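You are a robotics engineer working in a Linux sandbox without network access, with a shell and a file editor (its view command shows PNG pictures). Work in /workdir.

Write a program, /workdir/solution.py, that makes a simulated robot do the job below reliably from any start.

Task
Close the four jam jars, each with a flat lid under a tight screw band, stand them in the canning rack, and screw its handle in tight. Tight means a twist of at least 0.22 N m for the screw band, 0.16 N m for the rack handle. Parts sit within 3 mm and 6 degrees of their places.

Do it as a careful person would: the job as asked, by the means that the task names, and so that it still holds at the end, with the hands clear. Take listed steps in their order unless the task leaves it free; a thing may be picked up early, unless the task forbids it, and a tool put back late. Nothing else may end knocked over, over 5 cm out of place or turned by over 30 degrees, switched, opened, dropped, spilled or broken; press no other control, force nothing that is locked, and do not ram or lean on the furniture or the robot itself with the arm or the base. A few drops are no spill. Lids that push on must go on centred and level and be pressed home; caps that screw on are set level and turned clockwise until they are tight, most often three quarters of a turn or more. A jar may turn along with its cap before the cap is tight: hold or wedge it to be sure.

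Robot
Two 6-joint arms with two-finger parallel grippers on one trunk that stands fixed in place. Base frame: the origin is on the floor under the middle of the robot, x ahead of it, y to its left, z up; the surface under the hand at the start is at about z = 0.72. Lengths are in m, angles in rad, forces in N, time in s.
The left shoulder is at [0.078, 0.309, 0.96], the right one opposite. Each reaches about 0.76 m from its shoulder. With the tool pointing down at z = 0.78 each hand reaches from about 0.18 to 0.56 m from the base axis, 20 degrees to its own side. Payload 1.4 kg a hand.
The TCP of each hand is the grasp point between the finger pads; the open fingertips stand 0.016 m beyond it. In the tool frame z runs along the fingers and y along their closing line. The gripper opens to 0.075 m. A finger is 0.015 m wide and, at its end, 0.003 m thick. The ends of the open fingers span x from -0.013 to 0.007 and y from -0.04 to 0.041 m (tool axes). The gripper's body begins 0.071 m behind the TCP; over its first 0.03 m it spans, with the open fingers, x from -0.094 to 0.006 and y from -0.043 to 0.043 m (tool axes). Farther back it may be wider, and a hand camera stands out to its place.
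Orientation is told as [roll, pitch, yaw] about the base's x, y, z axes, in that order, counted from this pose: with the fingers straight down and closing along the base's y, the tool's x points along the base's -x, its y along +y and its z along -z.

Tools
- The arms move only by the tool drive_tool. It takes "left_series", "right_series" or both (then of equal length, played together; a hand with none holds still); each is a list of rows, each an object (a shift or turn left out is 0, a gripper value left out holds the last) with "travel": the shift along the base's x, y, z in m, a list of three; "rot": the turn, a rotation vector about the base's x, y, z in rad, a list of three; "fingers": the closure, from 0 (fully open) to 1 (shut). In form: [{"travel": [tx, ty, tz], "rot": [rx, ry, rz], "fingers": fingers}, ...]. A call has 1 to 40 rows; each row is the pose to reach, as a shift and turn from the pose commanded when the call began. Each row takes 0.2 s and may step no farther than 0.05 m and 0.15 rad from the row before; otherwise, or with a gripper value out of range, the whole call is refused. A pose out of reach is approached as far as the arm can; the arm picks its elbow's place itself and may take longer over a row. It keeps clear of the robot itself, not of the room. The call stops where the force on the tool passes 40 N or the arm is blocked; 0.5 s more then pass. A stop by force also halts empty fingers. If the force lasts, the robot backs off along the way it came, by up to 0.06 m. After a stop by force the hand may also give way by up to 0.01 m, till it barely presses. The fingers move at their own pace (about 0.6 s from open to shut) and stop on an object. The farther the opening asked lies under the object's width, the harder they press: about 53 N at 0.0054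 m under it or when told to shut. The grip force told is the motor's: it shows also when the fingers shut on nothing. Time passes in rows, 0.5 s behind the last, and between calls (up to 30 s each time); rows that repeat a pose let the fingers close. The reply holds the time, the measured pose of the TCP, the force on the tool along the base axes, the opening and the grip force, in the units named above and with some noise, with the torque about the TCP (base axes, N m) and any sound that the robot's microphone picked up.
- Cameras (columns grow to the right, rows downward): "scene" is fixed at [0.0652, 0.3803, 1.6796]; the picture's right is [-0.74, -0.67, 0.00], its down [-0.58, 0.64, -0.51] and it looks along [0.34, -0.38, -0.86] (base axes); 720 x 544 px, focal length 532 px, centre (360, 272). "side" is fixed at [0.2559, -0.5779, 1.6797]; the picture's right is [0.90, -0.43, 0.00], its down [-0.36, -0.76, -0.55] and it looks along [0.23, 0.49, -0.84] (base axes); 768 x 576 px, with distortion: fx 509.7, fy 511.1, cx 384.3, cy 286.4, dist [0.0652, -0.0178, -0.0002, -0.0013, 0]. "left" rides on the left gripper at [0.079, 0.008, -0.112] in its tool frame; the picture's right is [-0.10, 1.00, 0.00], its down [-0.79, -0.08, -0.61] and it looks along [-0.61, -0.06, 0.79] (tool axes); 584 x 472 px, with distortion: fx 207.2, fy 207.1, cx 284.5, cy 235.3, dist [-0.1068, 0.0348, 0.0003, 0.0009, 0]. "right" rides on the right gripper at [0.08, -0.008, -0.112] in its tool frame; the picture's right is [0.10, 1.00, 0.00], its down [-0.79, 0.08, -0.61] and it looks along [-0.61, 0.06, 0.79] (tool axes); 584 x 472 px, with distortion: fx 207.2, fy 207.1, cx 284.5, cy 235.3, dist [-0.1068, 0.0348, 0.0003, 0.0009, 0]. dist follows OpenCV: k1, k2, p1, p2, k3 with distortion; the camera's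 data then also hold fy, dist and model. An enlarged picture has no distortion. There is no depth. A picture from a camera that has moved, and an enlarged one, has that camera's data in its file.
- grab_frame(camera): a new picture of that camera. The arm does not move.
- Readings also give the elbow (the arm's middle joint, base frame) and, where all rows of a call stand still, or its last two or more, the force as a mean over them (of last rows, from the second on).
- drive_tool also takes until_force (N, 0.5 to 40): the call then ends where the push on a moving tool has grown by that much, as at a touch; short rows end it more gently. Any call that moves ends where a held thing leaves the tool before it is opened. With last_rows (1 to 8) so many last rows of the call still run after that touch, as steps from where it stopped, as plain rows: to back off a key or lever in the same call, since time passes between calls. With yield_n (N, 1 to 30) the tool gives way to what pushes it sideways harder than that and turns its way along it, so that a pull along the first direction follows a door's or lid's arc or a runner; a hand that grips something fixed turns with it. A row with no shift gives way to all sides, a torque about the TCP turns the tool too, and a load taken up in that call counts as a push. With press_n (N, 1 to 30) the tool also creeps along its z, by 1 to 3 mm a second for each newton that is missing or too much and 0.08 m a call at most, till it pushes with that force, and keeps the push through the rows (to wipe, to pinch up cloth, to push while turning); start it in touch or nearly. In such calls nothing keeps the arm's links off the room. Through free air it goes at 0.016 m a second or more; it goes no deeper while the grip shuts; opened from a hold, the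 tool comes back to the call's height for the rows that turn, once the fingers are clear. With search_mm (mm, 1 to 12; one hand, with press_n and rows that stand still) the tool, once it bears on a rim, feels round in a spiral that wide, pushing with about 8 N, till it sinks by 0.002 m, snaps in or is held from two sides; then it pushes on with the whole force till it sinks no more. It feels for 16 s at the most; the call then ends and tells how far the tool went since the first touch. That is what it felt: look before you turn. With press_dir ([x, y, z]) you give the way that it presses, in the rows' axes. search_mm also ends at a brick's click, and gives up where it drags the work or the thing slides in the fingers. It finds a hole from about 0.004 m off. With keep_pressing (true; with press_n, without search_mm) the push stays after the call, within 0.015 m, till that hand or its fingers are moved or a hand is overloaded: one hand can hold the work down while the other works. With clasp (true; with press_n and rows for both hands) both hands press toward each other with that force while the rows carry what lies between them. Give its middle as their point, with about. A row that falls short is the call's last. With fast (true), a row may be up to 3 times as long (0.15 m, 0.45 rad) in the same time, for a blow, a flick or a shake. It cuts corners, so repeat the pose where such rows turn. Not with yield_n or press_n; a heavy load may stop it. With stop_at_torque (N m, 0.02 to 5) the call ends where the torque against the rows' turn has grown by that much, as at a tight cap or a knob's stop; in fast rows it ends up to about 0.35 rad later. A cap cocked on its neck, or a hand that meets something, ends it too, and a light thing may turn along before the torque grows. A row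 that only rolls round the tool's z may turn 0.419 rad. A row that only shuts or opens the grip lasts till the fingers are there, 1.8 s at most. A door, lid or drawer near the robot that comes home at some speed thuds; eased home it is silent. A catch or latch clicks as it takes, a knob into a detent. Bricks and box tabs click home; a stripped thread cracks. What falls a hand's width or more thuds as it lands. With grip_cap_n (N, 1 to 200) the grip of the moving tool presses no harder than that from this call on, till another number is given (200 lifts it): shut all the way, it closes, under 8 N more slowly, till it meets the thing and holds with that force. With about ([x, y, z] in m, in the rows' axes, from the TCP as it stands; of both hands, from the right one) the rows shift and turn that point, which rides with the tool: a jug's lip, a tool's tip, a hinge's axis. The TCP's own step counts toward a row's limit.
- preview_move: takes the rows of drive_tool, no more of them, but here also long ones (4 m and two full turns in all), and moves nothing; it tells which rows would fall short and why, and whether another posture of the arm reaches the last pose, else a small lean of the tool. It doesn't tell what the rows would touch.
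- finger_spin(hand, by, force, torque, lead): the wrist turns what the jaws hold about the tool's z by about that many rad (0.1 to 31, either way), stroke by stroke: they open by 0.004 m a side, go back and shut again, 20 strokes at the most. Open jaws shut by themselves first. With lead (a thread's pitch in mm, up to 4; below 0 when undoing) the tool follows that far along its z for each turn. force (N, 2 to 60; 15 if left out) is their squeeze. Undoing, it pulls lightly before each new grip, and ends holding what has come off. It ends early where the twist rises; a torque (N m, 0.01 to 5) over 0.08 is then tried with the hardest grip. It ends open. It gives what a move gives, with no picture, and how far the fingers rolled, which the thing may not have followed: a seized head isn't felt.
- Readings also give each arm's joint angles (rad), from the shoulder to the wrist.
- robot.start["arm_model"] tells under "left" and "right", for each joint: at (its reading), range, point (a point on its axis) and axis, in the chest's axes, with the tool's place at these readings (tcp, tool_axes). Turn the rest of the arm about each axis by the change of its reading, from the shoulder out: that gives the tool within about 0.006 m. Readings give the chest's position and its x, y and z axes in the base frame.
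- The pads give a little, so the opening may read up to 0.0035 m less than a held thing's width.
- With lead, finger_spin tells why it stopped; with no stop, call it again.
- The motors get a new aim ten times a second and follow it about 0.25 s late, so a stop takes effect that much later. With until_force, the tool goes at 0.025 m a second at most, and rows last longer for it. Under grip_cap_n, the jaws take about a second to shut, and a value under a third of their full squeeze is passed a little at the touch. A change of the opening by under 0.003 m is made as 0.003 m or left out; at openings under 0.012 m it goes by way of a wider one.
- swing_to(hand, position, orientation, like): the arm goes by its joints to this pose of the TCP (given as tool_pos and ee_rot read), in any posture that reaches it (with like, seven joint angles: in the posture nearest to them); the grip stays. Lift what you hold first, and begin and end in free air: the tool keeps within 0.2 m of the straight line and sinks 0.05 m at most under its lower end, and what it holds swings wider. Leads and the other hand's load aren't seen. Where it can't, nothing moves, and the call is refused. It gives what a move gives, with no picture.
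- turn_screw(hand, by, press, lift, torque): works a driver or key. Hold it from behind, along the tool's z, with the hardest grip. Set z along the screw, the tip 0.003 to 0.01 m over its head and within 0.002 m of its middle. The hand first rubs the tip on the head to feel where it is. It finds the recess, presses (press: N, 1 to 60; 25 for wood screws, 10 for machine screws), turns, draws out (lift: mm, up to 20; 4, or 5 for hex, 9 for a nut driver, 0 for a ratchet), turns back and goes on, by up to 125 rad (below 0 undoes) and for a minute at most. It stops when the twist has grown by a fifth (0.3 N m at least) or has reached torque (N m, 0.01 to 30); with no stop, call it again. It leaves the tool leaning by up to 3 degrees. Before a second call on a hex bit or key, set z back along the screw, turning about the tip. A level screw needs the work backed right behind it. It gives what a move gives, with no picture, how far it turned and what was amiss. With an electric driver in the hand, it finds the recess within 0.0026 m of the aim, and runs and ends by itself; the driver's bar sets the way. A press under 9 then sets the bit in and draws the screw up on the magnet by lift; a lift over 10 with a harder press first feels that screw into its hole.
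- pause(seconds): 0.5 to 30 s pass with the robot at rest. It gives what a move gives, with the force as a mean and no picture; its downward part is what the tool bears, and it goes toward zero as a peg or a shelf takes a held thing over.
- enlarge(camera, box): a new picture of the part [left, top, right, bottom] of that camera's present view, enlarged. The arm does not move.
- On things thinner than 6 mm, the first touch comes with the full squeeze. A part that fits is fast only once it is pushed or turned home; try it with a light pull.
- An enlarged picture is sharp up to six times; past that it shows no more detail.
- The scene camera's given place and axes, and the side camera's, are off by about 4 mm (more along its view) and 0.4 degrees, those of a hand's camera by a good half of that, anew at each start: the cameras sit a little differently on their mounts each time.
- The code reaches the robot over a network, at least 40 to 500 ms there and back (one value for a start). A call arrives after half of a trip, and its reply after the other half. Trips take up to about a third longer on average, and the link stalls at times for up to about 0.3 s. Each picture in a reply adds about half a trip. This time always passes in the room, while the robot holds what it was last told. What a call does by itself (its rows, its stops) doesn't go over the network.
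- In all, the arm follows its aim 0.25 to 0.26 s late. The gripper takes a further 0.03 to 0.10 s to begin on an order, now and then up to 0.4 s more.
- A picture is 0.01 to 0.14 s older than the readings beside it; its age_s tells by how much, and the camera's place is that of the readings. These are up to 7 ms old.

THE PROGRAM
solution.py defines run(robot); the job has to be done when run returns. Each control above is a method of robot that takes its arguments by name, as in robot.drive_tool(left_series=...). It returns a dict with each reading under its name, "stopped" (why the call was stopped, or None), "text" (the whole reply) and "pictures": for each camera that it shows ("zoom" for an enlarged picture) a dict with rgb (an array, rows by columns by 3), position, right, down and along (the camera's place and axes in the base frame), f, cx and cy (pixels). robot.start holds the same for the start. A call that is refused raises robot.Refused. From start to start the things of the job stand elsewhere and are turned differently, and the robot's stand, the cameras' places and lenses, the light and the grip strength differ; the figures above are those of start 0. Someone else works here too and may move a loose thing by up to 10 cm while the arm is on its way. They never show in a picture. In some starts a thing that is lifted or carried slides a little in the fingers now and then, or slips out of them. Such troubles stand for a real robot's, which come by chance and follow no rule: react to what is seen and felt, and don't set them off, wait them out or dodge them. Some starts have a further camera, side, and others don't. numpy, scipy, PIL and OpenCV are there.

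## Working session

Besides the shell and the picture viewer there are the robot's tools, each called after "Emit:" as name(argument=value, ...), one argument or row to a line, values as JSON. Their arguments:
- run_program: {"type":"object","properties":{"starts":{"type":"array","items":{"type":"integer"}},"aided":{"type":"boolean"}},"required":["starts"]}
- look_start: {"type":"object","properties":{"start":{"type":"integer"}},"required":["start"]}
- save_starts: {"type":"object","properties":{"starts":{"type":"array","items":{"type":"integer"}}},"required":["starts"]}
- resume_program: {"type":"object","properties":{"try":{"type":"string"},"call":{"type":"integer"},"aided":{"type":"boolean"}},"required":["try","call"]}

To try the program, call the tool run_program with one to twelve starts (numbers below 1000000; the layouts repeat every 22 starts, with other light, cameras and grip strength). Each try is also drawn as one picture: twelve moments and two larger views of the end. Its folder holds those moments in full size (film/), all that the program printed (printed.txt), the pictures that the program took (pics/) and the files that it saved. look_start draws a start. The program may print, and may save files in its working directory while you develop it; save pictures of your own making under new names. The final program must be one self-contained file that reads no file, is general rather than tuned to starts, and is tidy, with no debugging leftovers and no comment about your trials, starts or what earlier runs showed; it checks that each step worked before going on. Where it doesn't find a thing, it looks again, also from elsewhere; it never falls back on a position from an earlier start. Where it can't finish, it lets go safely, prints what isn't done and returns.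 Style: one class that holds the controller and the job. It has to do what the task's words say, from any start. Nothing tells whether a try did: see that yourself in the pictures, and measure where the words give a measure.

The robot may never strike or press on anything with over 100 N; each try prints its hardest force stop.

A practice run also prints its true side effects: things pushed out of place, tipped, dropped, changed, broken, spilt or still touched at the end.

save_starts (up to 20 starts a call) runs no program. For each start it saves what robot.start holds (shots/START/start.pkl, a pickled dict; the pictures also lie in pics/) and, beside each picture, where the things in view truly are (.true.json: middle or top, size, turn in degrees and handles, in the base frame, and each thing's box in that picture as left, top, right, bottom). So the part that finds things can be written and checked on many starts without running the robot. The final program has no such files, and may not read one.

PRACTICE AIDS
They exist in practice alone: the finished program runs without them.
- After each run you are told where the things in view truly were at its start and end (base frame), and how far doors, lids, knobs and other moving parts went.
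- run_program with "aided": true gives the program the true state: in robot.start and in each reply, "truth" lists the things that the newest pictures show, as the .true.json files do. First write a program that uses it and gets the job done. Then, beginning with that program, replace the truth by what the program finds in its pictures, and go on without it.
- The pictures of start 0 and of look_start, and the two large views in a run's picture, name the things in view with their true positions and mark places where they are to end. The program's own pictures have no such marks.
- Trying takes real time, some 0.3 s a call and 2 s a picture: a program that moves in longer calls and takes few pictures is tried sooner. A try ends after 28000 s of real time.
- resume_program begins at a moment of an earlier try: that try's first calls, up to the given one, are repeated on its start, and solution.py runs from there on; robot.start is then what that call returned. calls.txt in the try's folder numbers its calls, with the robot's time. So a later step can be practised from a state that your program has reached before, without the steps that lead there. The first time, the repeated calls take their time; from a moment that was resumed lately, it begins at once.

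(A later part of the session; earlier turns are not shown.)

```bash
cd /workdir && wc -l src/*.py && cat src/a_geom.py src/b_see.py
```

```text
    78 src/a_geom.py
   243 src/b_see.py
    50 src/c_shapes.py
   227 src/d_arm.py
   234 src/e_world.py
   129 src/e_z_find.py
   145 src/f_ctl.py
    87 src/g_cal.py
    57 src/h_plan.py
   189 src/h_see.py
   288 src/i_pick.py
   283 src/j_job.py
  2010 total
"""Closes four jam jars, stands them in the canning rack and screws in the rack's handle."""
from collections import namedtuple
from contextlib import suppress
from copy import copy
from functools import partial
from operator import itemgetter

import cv2
import numpy as np
from scipy.optimize import least_squares
from scipy.spatial.transform import Rotation

UP = np.array([0.0, 0.0, 1.0])
TABLE_Z, RACK_Z, BOARD_Z = 0.72, 0.724, 0.736
first = itemgetter(0)


# ---------------------------------------------------------------- geometry

def unit(v):
    v = np.asarray(v, float)
    return v / np.maximum(np.linalg.norm(v, axis=-1, keepdims=True), 1e-12)


def dist(a, b=0.0):
    return float(np.linalg.norm(np.subtract(a, b)))


def rot(v):
    return Rotation.from_rotvec(np.reshape(v, (-1, 3))).as_matrix().reshape(np.shape(v) + (3,))


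def rotvec(R):
    return Rotation.from_matrix(np.reshape(R, (-1, 3, 3))).as_rotvec().reshape(np.shape(R)[:-1])


def euler(order, *angles):
    angles = np.stack(np.broadcast_arrays(*angles), -1)
    return Rotation.from_euler(order, angles.reshape(-1, 3)).as_matrix().reshape(angles.shape + (3,))


def heading(angle):
    return np.stack([np.cos(angle), np.sin(angle), np.zeros_like(angle)], -1)


def between(a, b):
    """The angle between two unit vectors."""
    return float(np.arccos(np.clip(np.dot(a, b), -1, 1)))


def align(a, b):
    """The shortest turn that takes unit vector a to unit vector b."""
    return rot(unit(np.cross(a, b) + 1e-9 * np.cross(a, [0.6, 0.8, 0.0])) * between(a, b))


def frame(p, R):
    """The 4 x 4 pose (or poses) with these places and axes."""
    p, R = np.asarray(p, float), np.asarray(R, float)
    T = np.zeros(np.broadcast_shapes(p.shape[:-1], R.shape[:-2]) + (4, 4))
    T[..., :3, :3], T[..., :3, 3], T[..., 3, 3] = R, p, 1
    return T


def inverse(T):
    return np.linalg.inv(T)


def carry(T, points):
    return np.asarray(points) @ T[:3, :3].T + T[:3, 3]


def shifted(T, shift):
    return frame(T[:3, 3] + shift, T[:3, :3])


def turned(T, turn, about):
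    R = rot(turn)
    return frame(about + R @ (T[:3, 3] - about), R @ T[:3, :3])


# ---------------------------------------------------------------- seeing

class View:
    """A distortion-free picture, its camera's pose and its colour features."""

    def __init__(self, picture, pose=None):
        self.pose = camera_pose(picture) if pose is None else pose
        self.f, self.middle = picture["f"], np.array([picture["cx"], picture["cy"]])
        self.logs = np.log(cv2.GaussianBlur(picture["rgb"].astype(np.float32), (0, 0), 0.7) + 10)
        self.size = np.array(self.logs.shape[1::-1])
        r, g, b = np.moveaxis(self.logs, -1, 0)
        red, gold = (r - g) - 0.5 * (g - b), (g - b) - 1.5 * (r - g)
        red, gold = (np.maximum(a - np.clip(np.median(a[::8, ::8]), -0.3, 0.4), 0) for a in (red, gold))
        self.features = np.dstack([np.log1p(3 * red), gold, b - r, (r + g + b) / 3])
        self.clear = np.zeros(self.logs.shape[:2], np.uint8)
        self.clear[2:-2, 2:-2] = 1

    @property
    def eye(self):
        return self.pose[:3, 3]

    def project(self, points):
        """The pixel places and depths of points."""
        local = (points - self.eye) @ self.pose[:3, :3]
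        depth = np.maximum(local[..., 2], 1e-3)
        return self.middle + self.f * local[..., :2] / depth[..., None], depth

    def shows(self, pixels):
        column, row = np.moveaxis(np.clip(pixels, 0, self.size - 1).astype(int), -1, 0)
        return self.clear[row, column] > 0

    def cover(self, points):
        """Leaves out what lies behind the convex body with these corners."""
        pixels, depths = self.project(points)
        if depths.min() > 0.01:
            cv2.fillConvexPoly(self.clear, cv2.convexHull(np.clip(pixels, -20000, 20000).astype(np.int32)), 0)

    def without(self, hulls):
        """A copy that leaves out what lies behind these convex bodies."""
        view = copy(self)
        view.clear = self.clear.copy()
        for hull in hulls:
            view.cover(hull)
        return view

    def read(self, image, pixels):
        grid = (pixels - 0.5).astype(np.float32).reshape(-1, pixels.shape[-2], 2)
        values = cv2.remap(image, grid, None, cv2.INTER_LINEAR, borderMode=cv2.BORDER_REPLICATE)
        return values.reshape(pixels.shape[:-1] + (-1,))


def camera_pose(picture):
    axes = np.column_stack([picture["right"], picture["down"], picture["along"]])
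    return frame(picture["position"], Rotation.from_matrix(axes).as_matrix())


def cue(red=0.0, gold=0.0, grey=0.0, light=0.0, any_step=0.0):
    """Weights that make the step in the features across an edge (inside less outside) about 1."""
    return np.array([red, gold, grey, light, any_step])


def sharpness(inside, outside):
    """How unlike two colours are, from 0 to 1."""
    step = np.linalg.norm(inside - outside, axis=-1)
    return step / (step + 0.25)


class Shape:
    """A round part: the outline of a stack of cylinders and the circles on their faces.

    cylinders: (radius, bottom, top, cue); circles: (radius, height, cue, weight);
    glass: cylinders that hide nothing, as (radius, bottom, top, cue, weight);
    jam: how much of its contrast is lost where it shows no red jam.
    """

    enough = 0.7

    def __init__(self, cylinders, circles=(), glass=(), jam=0.0, pitch=0.004):
        self.solids, self.jam = np.array([c[:3] for c in cylinders]), jam
        rows = []
        for r, low, high, colour, weight in [(*c, 1.0) for c in cylinders if c[3] is not None] + list(glass):
            rows += [(r, h, a, 0, 1, (low + high) / 2, weight, *colour)
                     for h in (low, high) for a in self.spread(r, pitch)]
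            count = int((high - low) / pitch)
            rows += [(r, h, 0, side, 1, h, weight, *colour) for side in (-1, 1)
                     for h in low + (np.arange(count) + 0.5) * (high - low) / max(count, 1)]
        for r, h, colour, weight in circles:
            rows += [(r, h, a, 0, 0, h, weight, *colour) for a in self.spread(r, pitch)]
        rows = np.array(rows)
        self.r, self.h, self.angle, self.side, self.outline, self.core, self.weight = rows.T[:7]
        self.cues = rows[:, 7:]

    @staticmethod
    def spread(radius, pitch):
        count = max(8, int(2 * np.pi * radius / pitch))
        return (np.arange(count) + 0.5) * 2 * np.pi / count

    def edges(self, places, turns, eye):
        """For each pose: edge points, their outward directions across the line of sight, weights."""
        axis = turns[:, :, 2]
        height = np.sum((eye - places) * axis, -1, keepdims=True)
        radial = eye - places - height * axis
        reach = np.linalg.norm(radial, axis=-1, keepdims=True) + 1e-9
        near = unit(radial + 1e-9 * turns[:, :, 0])
        angle = self.angle + self.side * np.arccos(np.minimum(self.r / reach, 1))
        cos, sin = np.cos(angle), np.sin(angle)
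        local = np.stack([self.r * cos, self.r * sin, self.h + 0 * cos], -1)
        sight = np.stack([reach, 0 * reach, height], -1) - local
        along = np.where(self.side[:, None] == 0, np.stack([-sin, cos, 0 * cos], -1), UP)
        out = unit(np.cross(sight, along))
        out *= np.sign(np.sum(out * (local - self.core[:, None] * UP), -1, keepdims=True))
        weight = self.weight * ((self.side == 0) | (reach > self.r)) * ~self.hidden(local, sight)
        weight = weight * np.linalg.norm(np.cross(unit(sight), along), axis=-1)
        axes = np.stack([near, np.cross(axis, near), axis], 1)
        return places[:, None] + local @ axes, out @ axes, weight

    def hidden(self, local, sight):
        hidden = np.zeros(local.shape[:-1], bool)
        rise = np.where(np.abs(sight[..., 2]) < 1e-9, 1e-9, sight[..., 2])
        flat, run = local[..., :2], sight[..., :2]
        nearest = -np.sum(flat * run, -1) / (np.sum(run * run, -1) + 1e-12)
        for r, low, high in self.solids:
            a, b = (low + 1e-4 - local[..., 2]) / rise, (high - 1e-4 - local[..., 2]) / rise
            start, end = np.minimum(a, b), np.maximum(a, b)
            start = np.where(self.outline > 0, start, np.maximum(start, 0))
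            gap = np.linalg.norm(flat + run * np.clip(nearest, start, end)[..., None], axis=-1)
            hidden |= (start < end) & (gap < r - 5e-5)
        return hidden


class Pattern:
    """Edges that are fixed on a thing, given as outlines with the direction of their outside."""

    jam = 0.0

    def __init__(self, starts, ends, outs, colour, count=1, enough=0.7):
        starts, ends, self.enough = np.array(starts), np.array(ends), enough
        shares = (np.arange(count) + 0.5)[:, None, None] / count
        self.points = (starts + shares * (ends - starts)).reshape(-1, 3)
        self.alongs, self.outs = np.tile(ends - starts, (count, 1)), np.tile(outs, (count, 1))
        self.cues = np.tile(colour, (len(self.points), 1))

    def edges(self, places, turns, eye):
        axes = turns.transpose(0, 2, 1)
        points = places[:, None] + self.points @ axes
        out = unit(np.cross(eye - points, self.alongs @ axes))
        out *= np.sign(np.sum(out * (self.outs @ axes), -1, keepdims=True))
        return points, out, np.ones(points.shape[:2])


def contrast(shape, places, turns, view, width):
    """How plainly the edges of each pose show (up to 1), and which share of them is in view."""
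    points, out, weight = shape.edges(places, turns, view.eye)
    inner, outer = view.project(points - width * out)[0], view.project(points + width * out)[0]
    step = np.sum((view.read(view.features, inner) - view.read(view.features, outer)) * shape.cues[:, :4], -1)
    if shape.cues[:, 4].any():
        along = (outer - inner)[..., ::-1] * [0.5, -0.5]
        samples = [view.read(view.logs, pixels) for pixels in (inner, outer, inner - along, inner + along)]
        step += shape.cues[:, 4] * (sharpness(*samples[:2]) - sharpness(*samples[2:]))
    seen = weight * view.shows(inner) * view.shows(outer)
    total = seen.sum(-1) + 1e-9
    score = np.sum(seen * np.clip(step, -0.5, 1), -1) / total
    if shape.jam:
        pixels = view.project(places[:, None] + FILLING @ turns.transpose(0, 2, 1))[0]
        red = np.clip((view.read(view.features, pixels)[..., :2] - [0.3, 0.15]) / [0.3, 0.1], 0, 1) @ [1, -3]
        shown = view.shows(pixels)
        score *= np.clip((np.sum(red * shown, -1) + 0.5) / (0.2 * shown.sum(-1) + 0.5), 1 - shape.jam, 1)
    return score, total / np.maximum(weight.sum(-1), 20)


def edge_equations(shape, pose, view, width):
    """Normal equations for the shift and turn that bring the shape's edges onto those seen."""
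    points, out, weight = (a[0] for a in shape.edges(pose[None, :3, 3], pose[None, :3, :3], view.eye))
    keep = weight >= min(weight.max(), 1e-9)
    points, out, weight, cues = points[keep], out[keep], weight[keep], shape.cues[keep]
    width = max(width, 2.5 * dist(pose[:3, 3], view.eye) / view.f)
    offsets = np.linspace(-1.6, 1.6, 17) * width
    pixels = view.project(points[:, None] + offsets[:, None] * out[:, None])[0]
    level = np.sum(view.read(view.features, pixels) * cues[:, None, :4], -1)
    logs = view.read(view.logs, pixels)
    colours = np.exp(logs)
    drop = np.maximum(level[:, :-2] - level[:, 2:] + cues[:, 4:] * sharpness(logs[:, :-2], logs[:, 2:]), 0)
    drop *= np.exp(-0.5 * (offsets[1:-1] / width) ** 2)
    mass = drop * np.linalg.norm(colours[:, :-2] - colours[:, 2:], axis=-1) + 1e-9
    mass /= mass.sum(1, keepdims=True)
    miss = mass @ offsets[1:-1]
    spread = mass @ offsets[1:-1] ** 2 - miss ** 2
    weight = weight * view.shows(pixels).all(1) * np.clip(2.5 * drop.max(1), 0, 1) ** 2
    weight = weight / (1 + (miss / (0.5 * width)) ** 2) / (spread + (0.3 * width) ** 2)
    rows = np.hstack([out, np.cross(points - pose[:3, 3], out)])
    return rows.T @ (weight[:, None] * rows), rows.T @ (weight * miss)


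def fit(shape, pose, views, prior, slack, widths=(0.003, 0.002, 0.001, 0.0005)):
    """Draws a pose onto the edges in the views; slack is how far it may stray from the prior."""
    stiffness = np.diag(1 / np.square(slack))
    for width in np.repeat(widths, 3):
        normal = stiffness.copy()
        pull = stiffness @ np.r_[prior[:3, 3] - pose[:3, 3], rotvec(prior[:3, :3] @ pose[:3, :3].T)]
        for view in views:
            A, b = edge_equations(shape, pose, view, width)
            normal, pull = normal + A, pull + b
        step = np.linalg.solve(normal, pull)
        pose = frame(pose[:3, 3] + step[:3], rot(step[3:]) @ pose[:3, :3])
    return pose


def judge(shape, pose, views):
    """The contrast of one pose, as a mean over the views by how much of it each shows.

    As cameras disagree a little, each of several views may shift the pose by a few millimetres.
    """
    found = []
    for view in views:
        own = fit(shape, pose, [view], pose, [0.0004] * 3 + [1e-3] * 3, (0.002, 0.0007)) if len(views) > 1 else pose
        width = max(0.001, 1.5 * dist(pose[:3, 3], view.eye) / view.f)
        found.append(contrast(shape, own[None, :3, 3], own[None, :3, :3], view, width))
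    score, share = np.array(found)[..., 0].T
    return float(score @ share / max(share.sum(), shape.enough))


def scatter(pose, slack, count):
    """Poses drawn at random round one."""
    noise = np.random.default_rng(count).uniform(-1, 1, (count, 6)) * slack
    noise[0] = 0
    return pose[:3, 3] + noise[:, :3], rot(noise[:, 3:]) @ pose[:3, :3]


def search(shape, places, turns, views, slack, width=0.003, tries=4, stay=0.0):
    """Refines the most promising of many poses; gives the best one and its contrast.

    With stay, the first pose is expected: each metre away from it counts as so much less contrast.
    """
    scores = np.where(np.arange(len(places)), 0, stay)
    for view in views:
        score, share = contrast(shape, places, turns, view, width)
        scores = scores + score * np.minimum(1, share / shape.enough)
    starts = [frame(places[i], turns[i]) for i in np.argsort(-scores)[:tries]]
    poses = [fit(shape, start, views, start, slack, np.geomspace(width, 0.0005, 4)) for start in starts]
    found = [(pose, judge(shape, pose, views)) for pose in poses]
    return max(found, key=lambda item: item[1] - stay * dist(item[0][:3, 3], places[0]))
```

```bash
cd /workdir && cat src/f_ctl.py src/h_plan.py
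```

```text
# ---------------------------------------------------------------- the controller and the job

class Trouble(Exception):
    """A step did not work."""


class OutOfReach(Trouble):
    """No hand can get at any of some things as matters stand."""

    def __init__(self, things):
        super().__init__(f"no {things[0].kind} is within reach")
        self.things = things


class Canner:
    """Drives the robot and does the job."""

    def __init__(self, robot):
        self.robot = robot
        self.arms = [Arm("left", 1), Arm("right", -1)]
        self.cameras = robot.start["pictures"]
        self.scene = camera_pose(self.cameras["scene"])
        self.rack = Thing("rack", np.eye(4))
        self.things, self.lost, self.ghosts = [self.rack], [], []
        self.random, self.troubles, self.leeway = np.random.default_rng(0), 0, LEEWAY
        for arm in self.arms:
            arm.read(robot.start)
            arm.command = arm.joints
            arm.eye = inverse(arm.forward(arm.joints)) @ camera_pose(self.cameras[arm.name])

    # ---- moving

    def call(self, control, **arguments):
        reply = getattr(self.robot, control)(**arguments)
        for arm in self.arms:
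            arm.read(reply)
        return reply

    def move(self, arm, path, pace=1.0, gap=None, push=0.0, twist=0.0):
        """Takes the arm through these joint angles while it pushes down and twists."""
        path = np.array([arm.joints, *path])
        path = np.vstack([np.linspace(a, b, 9)[1:] for a, b in zip(path, path[1:])])
        leads, bends = arm.leads(path), arm.bends(path, push - arm.load, twist)
        creeping = CREEPING * (arm.straining | (np.ptp(path, axis=0) > 1e-6))
        aims = self.steps(arm, np.vstack([arm.command, path + leads + bends]), pace)
        aims = np.vstack([aims, aims[-1], aims[-1] - creeping * leads[-1]])
        stopped = None
        while len(aims) > 1 and not stopped:
            poses = arm.forward(aims[:41])
            turns = rotvec(poses[1:, :3, :3] @ poses[0, :3, :3].T)
            count = int(np.cumprod(np.linalg.norm(turns, axis=1) < 2.8).sum())
            rows = [{"travel": (pose - poses[0])[:3, 3].tolist(), "rot": turn.tolist()}
                    for pose, turn in zip(poses[1:count + 1], turns)]
            if gap is not None:
                rows[0]["fingers"] = closure(gap)
            reply = self.call("drive_tool", **{arm.name + "_series": rows})
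            stopped = reply["stopped"] or ("out of reach" in reply["text"] and "the hand fell short of its pose")
            aims = aims[count:]
        if stopped:
            arm.command, arm.bend, arm.straining, arm.adrift = arm.joints, np.zeros(6), False, True
            raise Trouble(stopped)
        arm.command, arm.bend, arm.straining = aims[-1], bends[-1], bool(push or twist)

    def anchor(self, arm):
        """Tells a hand in free air outright where to be: rows count from its command, which no reading tells."""
        pose = arm.forward(arm.command)
        angles = Rotation.from_matrix(pose[:3, :3] @ DOWN).as_euler("xyz")
        with suppress(self.robot.Refused):
            reply = self.call("swing_to", hand=arm.name, position=pose[:3, 3].tolist(), orientation=angles.tolist(),
                              like=np.insert(arm.command, 2, 0).tolist())
            if reply["stopped"]:
                arm.command = arm.joints
                raise Trouble(reply["stopped"])
            arm.adrift = False

    @staticmethod
    def steps(arm, path, pace):
        """Joint angles along a path, evenly spread so that each step is one row."""
        poses = arm.forward(path)
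        shift = np.linalg.norm(np.diff(poses[:, :3, 3], axis=0), axis=1) / 0.04
        turn = np.linalg.norm(rotvec(poses[1:, :3, :3] @ poses[:-1, :3, :3].transpose(0, 2, 1)), axis=1) / 0.12
        swing = np.abs(np.diff(path, axis=0)).max(1) / 0.15
        gone = np.r_[0, np.cumsum(np.max([shift, turn, swing], 0) / pace + 1e-9)]
        easing = np.array([left for left in (0.6, 0.3, 0.1, 0.0) if left < 0.7 * gone[-1]])
        marks = np.r_[np.linspace(0, gone[-1] - easing[0], int(np.ceil(gone[-1])) + 1), gone[-1] - easing[1:]]
        return np.column_stack([np.interp(marks, gone, joint) for joint in path.T])

    @staticmethod
    def line(arm, start, end):
        """Joint angles that take the hand straight from one pose to another."""
        turn = rotvec(end[:3, :3] @ start[:3, :3].T)
        count = 1 + int(max(dist(start[:3, 3], end[:3, 3]) / 0.01, dist(turn) / 0.1))
        share = np.linspace(0, 1, count + 1)[1:, None]
        return arm.joints_for(frame(start[:3, 3] + share * (end - start)[:3, 3], rot(share * turn) @ start[:3, :3]))

    def glide(self, arm, pose, pace=0.4):
        self.move(arm, self.line(arm, arm.pose, pose), pace)

    def settle(self, arm, pose, point, within):
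        """Brings a point of the hand to where it would be at the pose, within about so much along x, y and z.

        It works with the arm's first joints, which move most finely; tells how far the point is still off.
        """
        goal = carry(pose, point)
        for slack in np.linspace(1, 2, 12):
            miss = (goal - carry(arm.pose, point)) / within
            if dist(miss) < slack:
                break
            places = arm.pose_at(arm.joints + 1e-4 * np.eye(7, 6)) @ np.r_[point, 1]
            slopes = (places[:3, :3] - places[6, :3]) / 1e-4 / within
            for used in ([0], [2], [0, 2], [0, 1, 2]):
                step = np.zeros(6)
                step[used] = np.linalg.solve(slopes[used] @ slopes[used].T + 2e3 * np.eye(len(used)),
                                             slopes[used] @ miss)
                if dist(miss - step[:3] @ slopes) < 0.6 * slack:
                    break
            step += np.sign(step) * (np.sign(step) * arm.play + JOINT_PLAY)
            self.move(arm, [arm.joints + step], 0.1 if arm.steadiness(arm.joints) > 0.8 else 1.0)
        return dist(goal, carry(arm.pose, point))

    def fingers(self, arm, gap, force=200):
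        self.call("drive_tool", **{arm.name + "_series": [{"fingers": closure(gap)}] * 3}, grip_cap_n=force)

    # ---- looking

    def look(self, source, place, size, bare=False):
        """An enlarged picture, so high round a place, from an arm's camera or with None from the scene's."""
        name, pose, told = "scene", self.scene, camera_pose(self.cameras["scene"])
        if source:
            name, pose = source.name, source.pose @ source.mount() @ source.eye
            told = source.forward(source.joints) @ source.eye
        lens, local = self.cameras[name], carry(inverse(pose), place)
        if local[2] < 0.4 * dist(local):
            raise Trouble(f"the {name} camera faces away")
        flat = local[:2] / local[2]
        k1, k2 = lens.get("dist", (0, 0))[:2]
        pixel = [lens["cx"], lens["cy"]] + lens["f"] * flat * (1 + k1 * flat @ flat + k2 * (flat @ flat) ** 2)
        full = np.array(lens["rgb"].shape[1::-1], float)
        half = full / full[1] * np.clip(lens["f"] * size / 2 / dist(local), 30, full[1] / 2)
        pixel = np.clip(pixel, half, full - half)
        picture = self.robot.enlarge(camera=name, box=[*pixel - half, *pixel + half])["pictures"]["zoom"]
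        hulls = [hull for arm in self.arms for hull in arm.hulls()[:3 if arm is source else None] if not bare]
        return View(picture, pose @ inverse(told) @ camera_pose(picture)).without(hulls)

    # ---- travelling

    def other(self, arm):
        return self.arms[arm is self.arms[0]]

    def obstacles(self, *left_out):
        """What a hand has to keep clear of."""
        left_out += tuple(arm.held for arm in self.arms)
        return [thing for thing in self.things if thing not in left_out]

    def bulk(self, arm, gap=None):
        """Balls that fill the hand and outline what it holds."""
        balls = hand_balls(max(arm.gap, gap or 0))
        if not arm.held:
            return balls
        corners = carry(arm.grip, arm.held.corners())
        return np.vstack([balls, np.c_[corners, np.full(len(corners), 0.001)]])

    def travel(self, arm, goal, gap=None):
        """Takes the hand and what it holds to a pose, over everything that lies between."""
        start, balls, things = arm.pose, self.bulk(arm, gap), [*self.obstacles(), self.other(arm)]
        closest = min(arm.body_room(arm.joints), 0) - 0.005
        for detour in (0.0, 0.06, 0.12):
            for level in np.arange(min(start[2, 3], goal[2, 3]), 1.05, 0.012):
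                up, down = (self.climb(arm, pose, level) for pose in (start, goal))
                if up is None or down is None:
                    break
                halfway = arm.joints_for(shifted(arm.pose_at((up[-1] + down[-1]) / 2), [detour, 0, 0]))
                across = np.vstack([np.linspace(up[-1], halfway, 25), np.linspace(halfway, down[-1], 25)])
                if (clearance(arm.pose_at(across), balls, things).min() > 0.014
                        and arm.body_room(across).min() > closest
                        and arm.room(halfway) > min(0.1, *arm.room(across[[0, -1]])) - 0.01):
                    self.move(arm, [*up, halfway, *down[::-1]], 0.6 if arm.held else 1.0, gap=gap)
                    if arm.adrift:
                        self.anchor(arm)
                    return
        raise Trouble("there is no free way")

    def climb(self, arm, pose, level):
        """Joint angles from a pose up to a level, if there is a way; the hand draws in where it has to."""
        rise, tight = max(level - pose[2, 3], 0), []
        for inward in (0.0, 0.3, 0.8):
            top = shifted(pose, rise * (UP - inward * heading(arm.bearing(pose[:3, 3]))))
            path = np.vstack([arm.joints_for(pose), self.line(arm, pose, top)])
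            room = arm.room(path[-1])
            free = not inward or np.min([clearance(arm.pose_at(path), self.bulk(arm), self.obstacles()),
                                         arm.body_room(path)]) > 0.003
            if not rise or (room > 0.12 and free):
                return path
            tight += [path] * int(room > 0.03)
        return tight[0] if tight else None

    def rise(self, arm, height):
        path = self.climb(arm, arm.pose, arm.place[2] + height)
        if path is not None:
            self.move(arm, path, 0.4)
```

```bash
cd /workdir && cat src/c_shapes.py src/d_arm.py
```

```text
JAM, BRASS, STEEL = cue(red=1.0, gold=1.5, light=-0.7, any_step=0.8), cue(gold=1.8), cue(grey=2.5)
HOLE, KNOB, EDGE = cue(grey=-0.8, light=-0.6), cue(grey=1.4, light=-0.45), cue(any_step=1.0)
METAL, OPENING, BLACK = 0.6 * STEEL + EDGE, 0.5 * HOLE + EDGE, cue(grey=0.7, light=-0.7) + EDGE / 2
JAM_BODY = [(0.0256, -0.027, 0.0148, JAM), (0.0235, 0.0148, 0.0172, None), (0.0214, 0.0172, 0.025, JAM)]
GLASS = (0.0277, -0.031, 0.0155, cue(red=0.4, light=-0.6) + EDGE, 0.4)
FILLING = 0.02 * heading(2.4 * np.arange(40)) + np.linspace(-0.023, 0.012, 40)[:, None] * UP
JAR = Shape(JAM_BODY, [(0.0256, -0.027, 2 * EDGE, 1.0), (0.0215, 0.025, cue(red=0.6) + 1.6 * EDGE, 1.5),
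                       (0.024, 0.033, 2.5 * EDGE, 1.0)], [GLASS], jam=1.0)
BANDED_JAR = Shape([*JAM_BODY, (0.028, 0.023, 0.037, METAL + EDGE / 2)],
                   [(0.028, 0.023, STEEL / 2 + 2 * EDGE, 1.0), (0.0209, 0.037, OPENING + EDGE, 2.0)], [GLASS], jam=0.3)
LID = Shape([(0.02465, 0.0, 0.0007, None)], [(0.0206, 0.002, EDGE, 0.7), (0.01905, 0.0007, EDGE, 0.7)],
            [(0.02465, 0.0007, 0.002, BRASS + 0.7 * EDGE, 1.0)], pitch=0.003)
BAND = Shape([(0.0275, -0.007, 0.007, None)], [(0.02666, 0.007, METAL, 0.7), (0.0209, 0.007, OPENING, 1.0)],
             pitch=0.003)
HANDLE = Shape([(0.0077, -0.051, -0.036, METAL), (0.0038, -0.036, 0.025, METAL), (0.0149, 0.029, 0.045, BLACK),
                (0.011, 0.045, 0.051, BLACK)], pitch=0.003)
PLATE = Shape([(0.098, -0.004, 0.0, STEEL)], pitch=0.012)
HOLE_PLACES = np.vstack([r * heading(np.arange(n) * 2 * np.pi / n)
                         for r, n in ((0.026, 8), (0.046, 16), (0.066, 20), (0.085, 28))])
HOLE_RIM = np.tile(heading(np.arange(6) * np.pi / 3), (len(HOLE_PLACES), 1))
HOLE_EDGES = np.repeat(HOLE_PLACES, 6, 0) + 0.003 * HOLE_RIM
HOLES = Pattern(HOLE_EDGES - 1e-4 * np.cross(UP, HOLE_RIM), HOLE_EDGES + 1e-4 * np.cross(UP, HOLE_RIM),
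                HOLE_RIM, cue(light=-0.9), enough=0.15)
BOARD_HALF, SIDES = np.array([0.14, 0.135, 0.008]), heading(np.arange(4) * np.pi / 2)


def board_outline(near_sides, colour):
    """The edges of a board's top, and the lower edges of those sides that face the camera."""
    outs = np.vstack([SIDES, near_sides])
    middles = outs + np.where(np.arange(len(outs)) < 4, 1, -1)[:, None] * UP
    return Pattern(*((middles + 0.9 * end * np.cross(UP, outs)) * BOARD_HALF for end in (-1, 1)), outs, colour, 12)


def finger_outline(gap):
    """The edges of both fingertips as the hand's own camera sees them, in the tool's frame."""
    line = np.array([(-17.5, 0, 3), (-4, 0, 15), (6, 0, 15), (6, 2.5, 15), (6, 4.7, 3), (6, 7, -10)]) / 1000
    line[:, 1] += gap / 2
    outs = np.array([(0, -1, 0), (0, -1, 0), (0, 0, 1), (0, 1, 0), (0, 1, 0)])
    starts, ends, outs = (np.vstack([a, a * [1, -1, 1]]) for a in (line[:-1], line[1:], outs))
    return Pattern(starts, ends, outs, KNOB, count=8)


def fit_rack(views, guess, shift, turn, yaw):
    """The rack's pose near a guess: first by its plate's rim, then by the pattern of its holes."""
    slack = np.array([shift, shift, shift, turn, turn, 1e-4])
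    pose, _ = search(PLATE, *scatter(guess, slack, 800), views, slack, width=0.008, tries=2)
    fine = [0.002, 0.002, 0.001, 0.01, 0.01, yaw]
    return search(HOLES, *scatter(pose, fine, 300), views, slack + [0, 0, 0, 0, 0, 0.05], tries=2)


# ---------------------------------------------------------------- the arms

OPEN = 0.075
DOWN = np.diag([-1.0, 1.0, -1.0])
UPPER_ARM, FOREARM, FOREARM_BEND, WRIST = 0.264, 0.25224, 0.2402, 0.074
WRIST_TO_TCP = np.array([0.044, 0.0, 0.1662])
JOINT_RANGE = np.array([[-1.4, 1.4], [-1.536, 2.059], [0.48, 3.054], [-1.536, 1.536], [0.035, 3.107],
                        [-2.059, 2.059]])
JOINT_DRAG = np.radians([0.15, 0.7, 0.35, 0.4, 0.4, 0.2])
JOINT_STIFFNESS = np.array([80.0, 80.0, 80.0, 10.0, 10.0, 10.0])
CREEPING = np.array([0, 0, 0, 1, 1, 1])
JOINT_PLAY = np.radians([0.14, 0.05, 0.01, 0.01, 0.07, 0.05])
# the robot's own beam, trunk and arm posts: how far they reach to the front, the sides and the top
ROBOT_BODY = ((0.178, 0.5, 0.86), (0.165, 0.13, 2.0), (0.125, 0.37, 1.1))


def closure(gap):
    return float(np.clip(1 - gap / OPEN, 0, 1))


def hand_turn(bearing, tilt, spin=0.0):
    """The hand's axes when it points down, spun about itself and then tilted toward a bearing."""
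    return euler("ZYZ", bearing, -tilt, spin) @ DOWN


def hand_balls(gap):
    """Balls (x, y, z, radius) that fill the fingers, the palm, the wrist and the camera."""
    rungs = ((14.5, -3.5, 3), (8, -11, 4), (0, -19, 5.5), (-10, -28, 7), (-20, -37, 10), (-33, -60, 16),
             (-46, -84, 22))
    balls = [(x, side * (500 * gap + thick / 2), z, thick / 2) for z, back, thick in rungs
             for x in np.linspace(back, 6 - thick / 2, 3) for side in (-1, 1)]
    balls += [(x, y, -63, 12) for x in (-83, -44, -5) for y in (-45, -15, 15, 45)]
    balls += [(-44, 0, -100, 30), (-44, 0, -135, 30), (-44, 0, -166, 40), (45, 0, -115, 12), (88, 0, -119, 17)]
    return np.array(balls) / 1000


def box(*spans):
    return np.stack(np.meshgrid(*spans), -1).reshape(-1, 3)


def hand_hulls(gap):
    """The corners of the two fingers, the palm, the wrist and the camera's bracket."""
    finger = np.vstack([box((back, 7.5), (-0.7, thick), z)
                        for z, back, thick in ((17, -6, 4), (-20, -44, 11), (-46, -96, 24))]) + [0, 500 * gap, 0]
    return [hull / 1000 for hull in (finger, finger * [1, -1, 1], box((-96, 7), (-66, 66), (-50, -75)),
                                     box((-80, -8), (-40, 40), (-75, -210)), box((-10, 110), (-28, 28), (-95, -145)))]


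class Arm:
    """One arm's kinematics, and how its true pose differs from what its motors tell.

    The errors are the joints' zero points, the shoulder's place and lean, the camera's place
    and lean on the hand, and the links' sag; they are estimated from sightings of the rack.
    """

    USUAL = np.r_[np.zeros(9), np.radians([0, -1, 0]), np.zeros(6), np.radians([0.4, 0.5, -0.2, 0.2, 0.5, 0.45])]
    DOUBT = np.r_[np.radians([1.5, 1, 1, 3, 2.5, 3]), 0.015, 0.012, 0.004, np.radians([0.25, 0.3, 0.1]),
                  0.003, 0.002, 0.003, np.radians([0.2] * 3), np.radians([0.1, 0.4, 0.4, 0.1, 0.15, 0.1])]

    extent = 0.2

    def __init__(self, name, side):
        self.name, self.side = name, side
        self.shoulder = np.array([0.06, 0.3 * side, 0.96])
        self.usual, self.doubt, self.errors = self.USUAL.copy(), self.DOUBT.copy(), self.USUAL.copy()
        self.sightings, self.ready = [], False
        self.joints, self.play, self.gap = None, np.zeros(6), OPEN
        self.command, self.bend, self.straining, self.adrift = None, np.zeros(6), False, True
        self.held, self.pinch, self.grip = None, None, None

    def forward(self, q):
        """The pose that the readings tell at joint angles q."""
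        swing, shoulder, elbow, wrist, tip, roll = np.moveaxis(q, -1, 0)
        forearm, lean = shoulder + elbow - FOREARM_BEND, np.pi - shoulder - elbow - wrist
        out = 0.02 + UPPER_ARM * np.sin(shoulder) + FOREARM * np.sin(forearm) + WRIST * np.sin(lean)
        up = UPPER_ARM * np.cos(shoulder) + FOREARM * np.cos(forearm) - WRIST * np.cos(lean)
        R = euler("ZYX", -self.side * swing, -lean, self.side * (tip - np.pi / 2))
        R = R @ rot(self.side * roll[..., None] * UP) @ DOWN
        wrist_place = out[..., None] * heading(-self.side * swing) + up[..., None] * UP
        return frame(self.shoulder + wrist_place + R @ WRIST_TO_TCP, R)

    def backward(self, T):
        """The joint angles at which the readings tell pose T; the elbow is straight if it is too far."""
        x, z = T[..., :3, 0], T[..., :3, 2]
        wrist_place = T[..., :3, 3] - T[..., :3, :3] @ WRIST_TO_TCP - self.shoulder
        bearing = np.arctan2(wrist_place[..., 1], wrist_place[..., 0])
        outward, across = heading(bearing), heading(bearing + np.pi / 2)
        aside = np.sum(z * across, -1)
        link = unit(z - aside[..., None] * across)
        joint = wrist_place - WRIST * link
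        out, up = np.sum(joint * outward, -1) - 0.02, joint[..., 2]
        bend = np.arccos(np.clip((out ** 2 + up ** 2 - UPPER_ARM ** 2 - FOREARM ** 2)
                                 / (2 * UPPER_ARM * FOREARM), -1, 1))
        shoulder = np.arctan2(out, up) - np.arctan2(FOREARM * np.sin(bend), UPPER_ARM + FOREARM * np.cos(bend))
        lean = np.arctan2(np.sum(link * outward, -1), -link[..., 2])
        pivot = np.cross(link, across)
        roll = np.arctan2(np.sum(x * np.cross(z, pivot), -1), -np.sum(x * pivot, -1))
        elbow = bend + FOREARM_BEND
        return np.stack([-self.side * bearing, shoulder, elbow, np.pi - lean - shoulder - elbow,
                         np.pi / 2 + self.side * np.arcsin(np.clip(aside, -1, 1)), self.side * roll], -1)

    def joint_errors(self, q, errors):
        _, shoulder, elbow, wrist, tip, _ = np.moveaxis(q, -1, 0)
        forearm, lean = np.sin(shoulder + elbow - FOREARM_BEND), np.sin(shoulder + elbow + wrist)
        k, zero = errors[18:], 0 * lean
        return errors[:6] + np.stack([zero, k[0] * np.sin(shoulder) + k[1] * forearm,
                                      k[2] * forearm + k[3] * lean, k[4] * lean, k[5] * np.cos(tip), zero], -1)

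    def base(self, errors):
        R = rot(errors[9:12])
        return frame(errors[6:9] + self.shoulder - R @ self.shoulder, R)

    def pose_at(self, q, errors=None):
        """The hand's true pose at joint readings q."""
        errors = self.errors if errors is None else errors
        return self.base(errors) @ self.forward(q + self.joint_errors(q, errors))

    def joints_for(self, T):
        """The joint readings at which the hand truly has pose T."""
        q = self.backward(inverse(self.base(self.errors)) @ T)
        return q - self.joint_errors(q - self.errors[:6], self.errors)

    def mount(self, errors=None):
        errors = self.errors if errors is None else errors
        return frame(errors[12:15], rot(errors[15:18]))

    def room(self, q):
        """How far the joints truly stay from the nearest end of their ranges at these readings."""
        q = q + self.errors[:6]
        return np.minimum(q - JOINT_RANGE[:, 0], JOINT_RANGE[:, 1] - q).min(-1)

    @staticmethod
    def steadiness(q):
        """How finely the hand can be placed, up to 1: an arm that is nearly straight moves in jerks."""
        return np.clip((q[..., 2] - 0.35) / 0.75, 0, 1) ** 2

    def body_room(self, q):
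        """How far the hand stays from the robot's own body at these joint angles."""
        poses, balls = self.forward(q), hand_balls(OPEN)
        x, y, z = (poses[..., k, 3:] + poses[..., k, :3] @ balls[:, :3].T for k in range(3))
        outside = np.min([np.max([x - front, np.abs(y) - side, z - top], 0) for front, side, top in ROBOT_BODY], 0)
        return (outside - balls[:, 3]).min(-1)

    def feasible(self, path):
        """As much of a path of joint angles as the arm can follow from where it is."""
        able = np.cumprod((self.room(path) > 0.04) & (self.body_room(path) > -0.005)) > 0
        return path[able] if able.any() else self.joints[None]

    @property
    def pose(self):
        return self.pose_at(self.joints + self.play)

    @property
    def place(self):
        return self.pose[:3, 3]

    @property
    def load(self):
        """The weight that the motors don't make up for."""
        return 2.1 if self.held and self.held.kind == "jar" else 0.4

    def distance(self, points):
        """How far points lie outside the hand."""
        balls = hand_balls(self.gap)
        local = carry(inverse(self.pose), points)
        squares = np.sum(local ** 2, -1)[..., None] - 2 * local @ balls[:, :3].T + np.sum(balls[:, :3] ** 2, 1)
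        return (np.sqrt(np.abs(squares)) - balls[:, 3]).min(-1)

    def hulls(self):
        """The corners of the convex pieces of the hand and then of the links."""
        swing, shoulder, elbow = self.joints[:3]
        angles = np.array([np.pi / 2, shoulder, shoulder + elbow - FOREARM_BEND])[:, None]
        links = np.sin(angles) * heading(-self.side * swing) + np.cos(angles) * UP
        joints = self.shoulder + np.cumsum(links * [[0.02], [UPPER_ARM], [FOREARM]], 0)
        joints = np.vstack([joints, carry(self.pose, -WRIST_TO_TCP)])[:, None] + box(*[(-0.045, 0.045)] * 3)
        return [carry(self.pose, hull) for hull in hand_hulls(self.gap)] + list(np.hstack([joints[:-1], joints[1:]]))

    def bearing(self, place):
        return float(np.arctan2(place[1] - self.shoulder[1], place[0] - self.shoulder[0]))

    def read(self, reply):
        """Takes on the readings; the tool's place, which is told more finely, sharpens the joint angles."""
        joints = np.delete(reply[self.name + "_joint angles"], 2)
        places = self.forward(joints + 1e-4 * np.eye(7, 6))[:, :3, 3]
        slopes = (places[:6] - places[6]) / 1e-4
        miss = reply[self.name + "_tool_pos"] - places[6]
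        joints += slopes @ np.linalg.solve(slopes.T @ slopes + 0.02 * np.eye(3), miss)
        if self.joints is not None:
            self.play = np.clip(self.play - (joints - self.joints), -JOINT_PLAY, JOINT_PLAY)
        self.joints, self.gap = joints, reply[self.name + "_finger_gap"]
        self.force = np.array(reply[self.name + "_ft_force"])
        self.torque = np.array(reply[self.name + "_ft_torque"])

    def leads(self, path):
        """How far the command has to be ahead along a path of joint angles to make up for friction."""
        lead, leads = np.clip(self.command - self.joints - self.bend, -2.5 * JOINT_DRAG, 2.5 * JOINT_DRAG), []
        for step in np.diff(path, axis=0, prepend=[self.joints]):
            way = np.sign(step)
            lead = lead + way * np.clip(JOINT_DRAG - way * lead, 0, 8 * np.abs(step))
            leads.append(lead)
        return np.array(leads)

    def bends(self, q, push, twist):
        """How far the command has to be ahead of the soft joints to push down and to twist what is held."""
        poses = self.pose_at(q[..., None, :] + 1e-4 * np.eye(7, 6))
        heights = poses[..., 2, :] @ [0, 0, 0.01, 1]
        work = push * (heights[..., 6:] - heights[..., :6])
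        if twist:
            turns = rotvec(poses[..., 6:, :3, :3].swapaxes(-1, -2) @ poses[..., :6, :3, :3])
            work = work - twist * turns @ self.grip[:3, 2]
        return work / 1e-4 / JOINT_STIFFNESS

    def calibrate(self):
        """Fits the errors to the sightings; gives how far each of them is then still off."""
        joints, seen, truly = (np.array(a) for a in zip(*self.sightings))

        def misses(errors):
            found = self.pose_at(joints, errors) @ self.mount(errors) @ seen
            turn = rotvec(found[:, :3, :3] @ truly[:, :3, :3].transpose(0, 2, 1))
            return np.hstack([(found[:, :3, 3] - truly[:, :3, 3]) / 0.0006, turn / np.radians(0.1)])

        best = least_squares(lambda x: np.r_[misses(self.usual + x * self.doubt).ravel(), x],
                             (self.errors - self.usual) / self.doubt)
        self.errors = self.usual + best.x * self.doubt
        return np.abs(misses(self.errors)).max(1)
```

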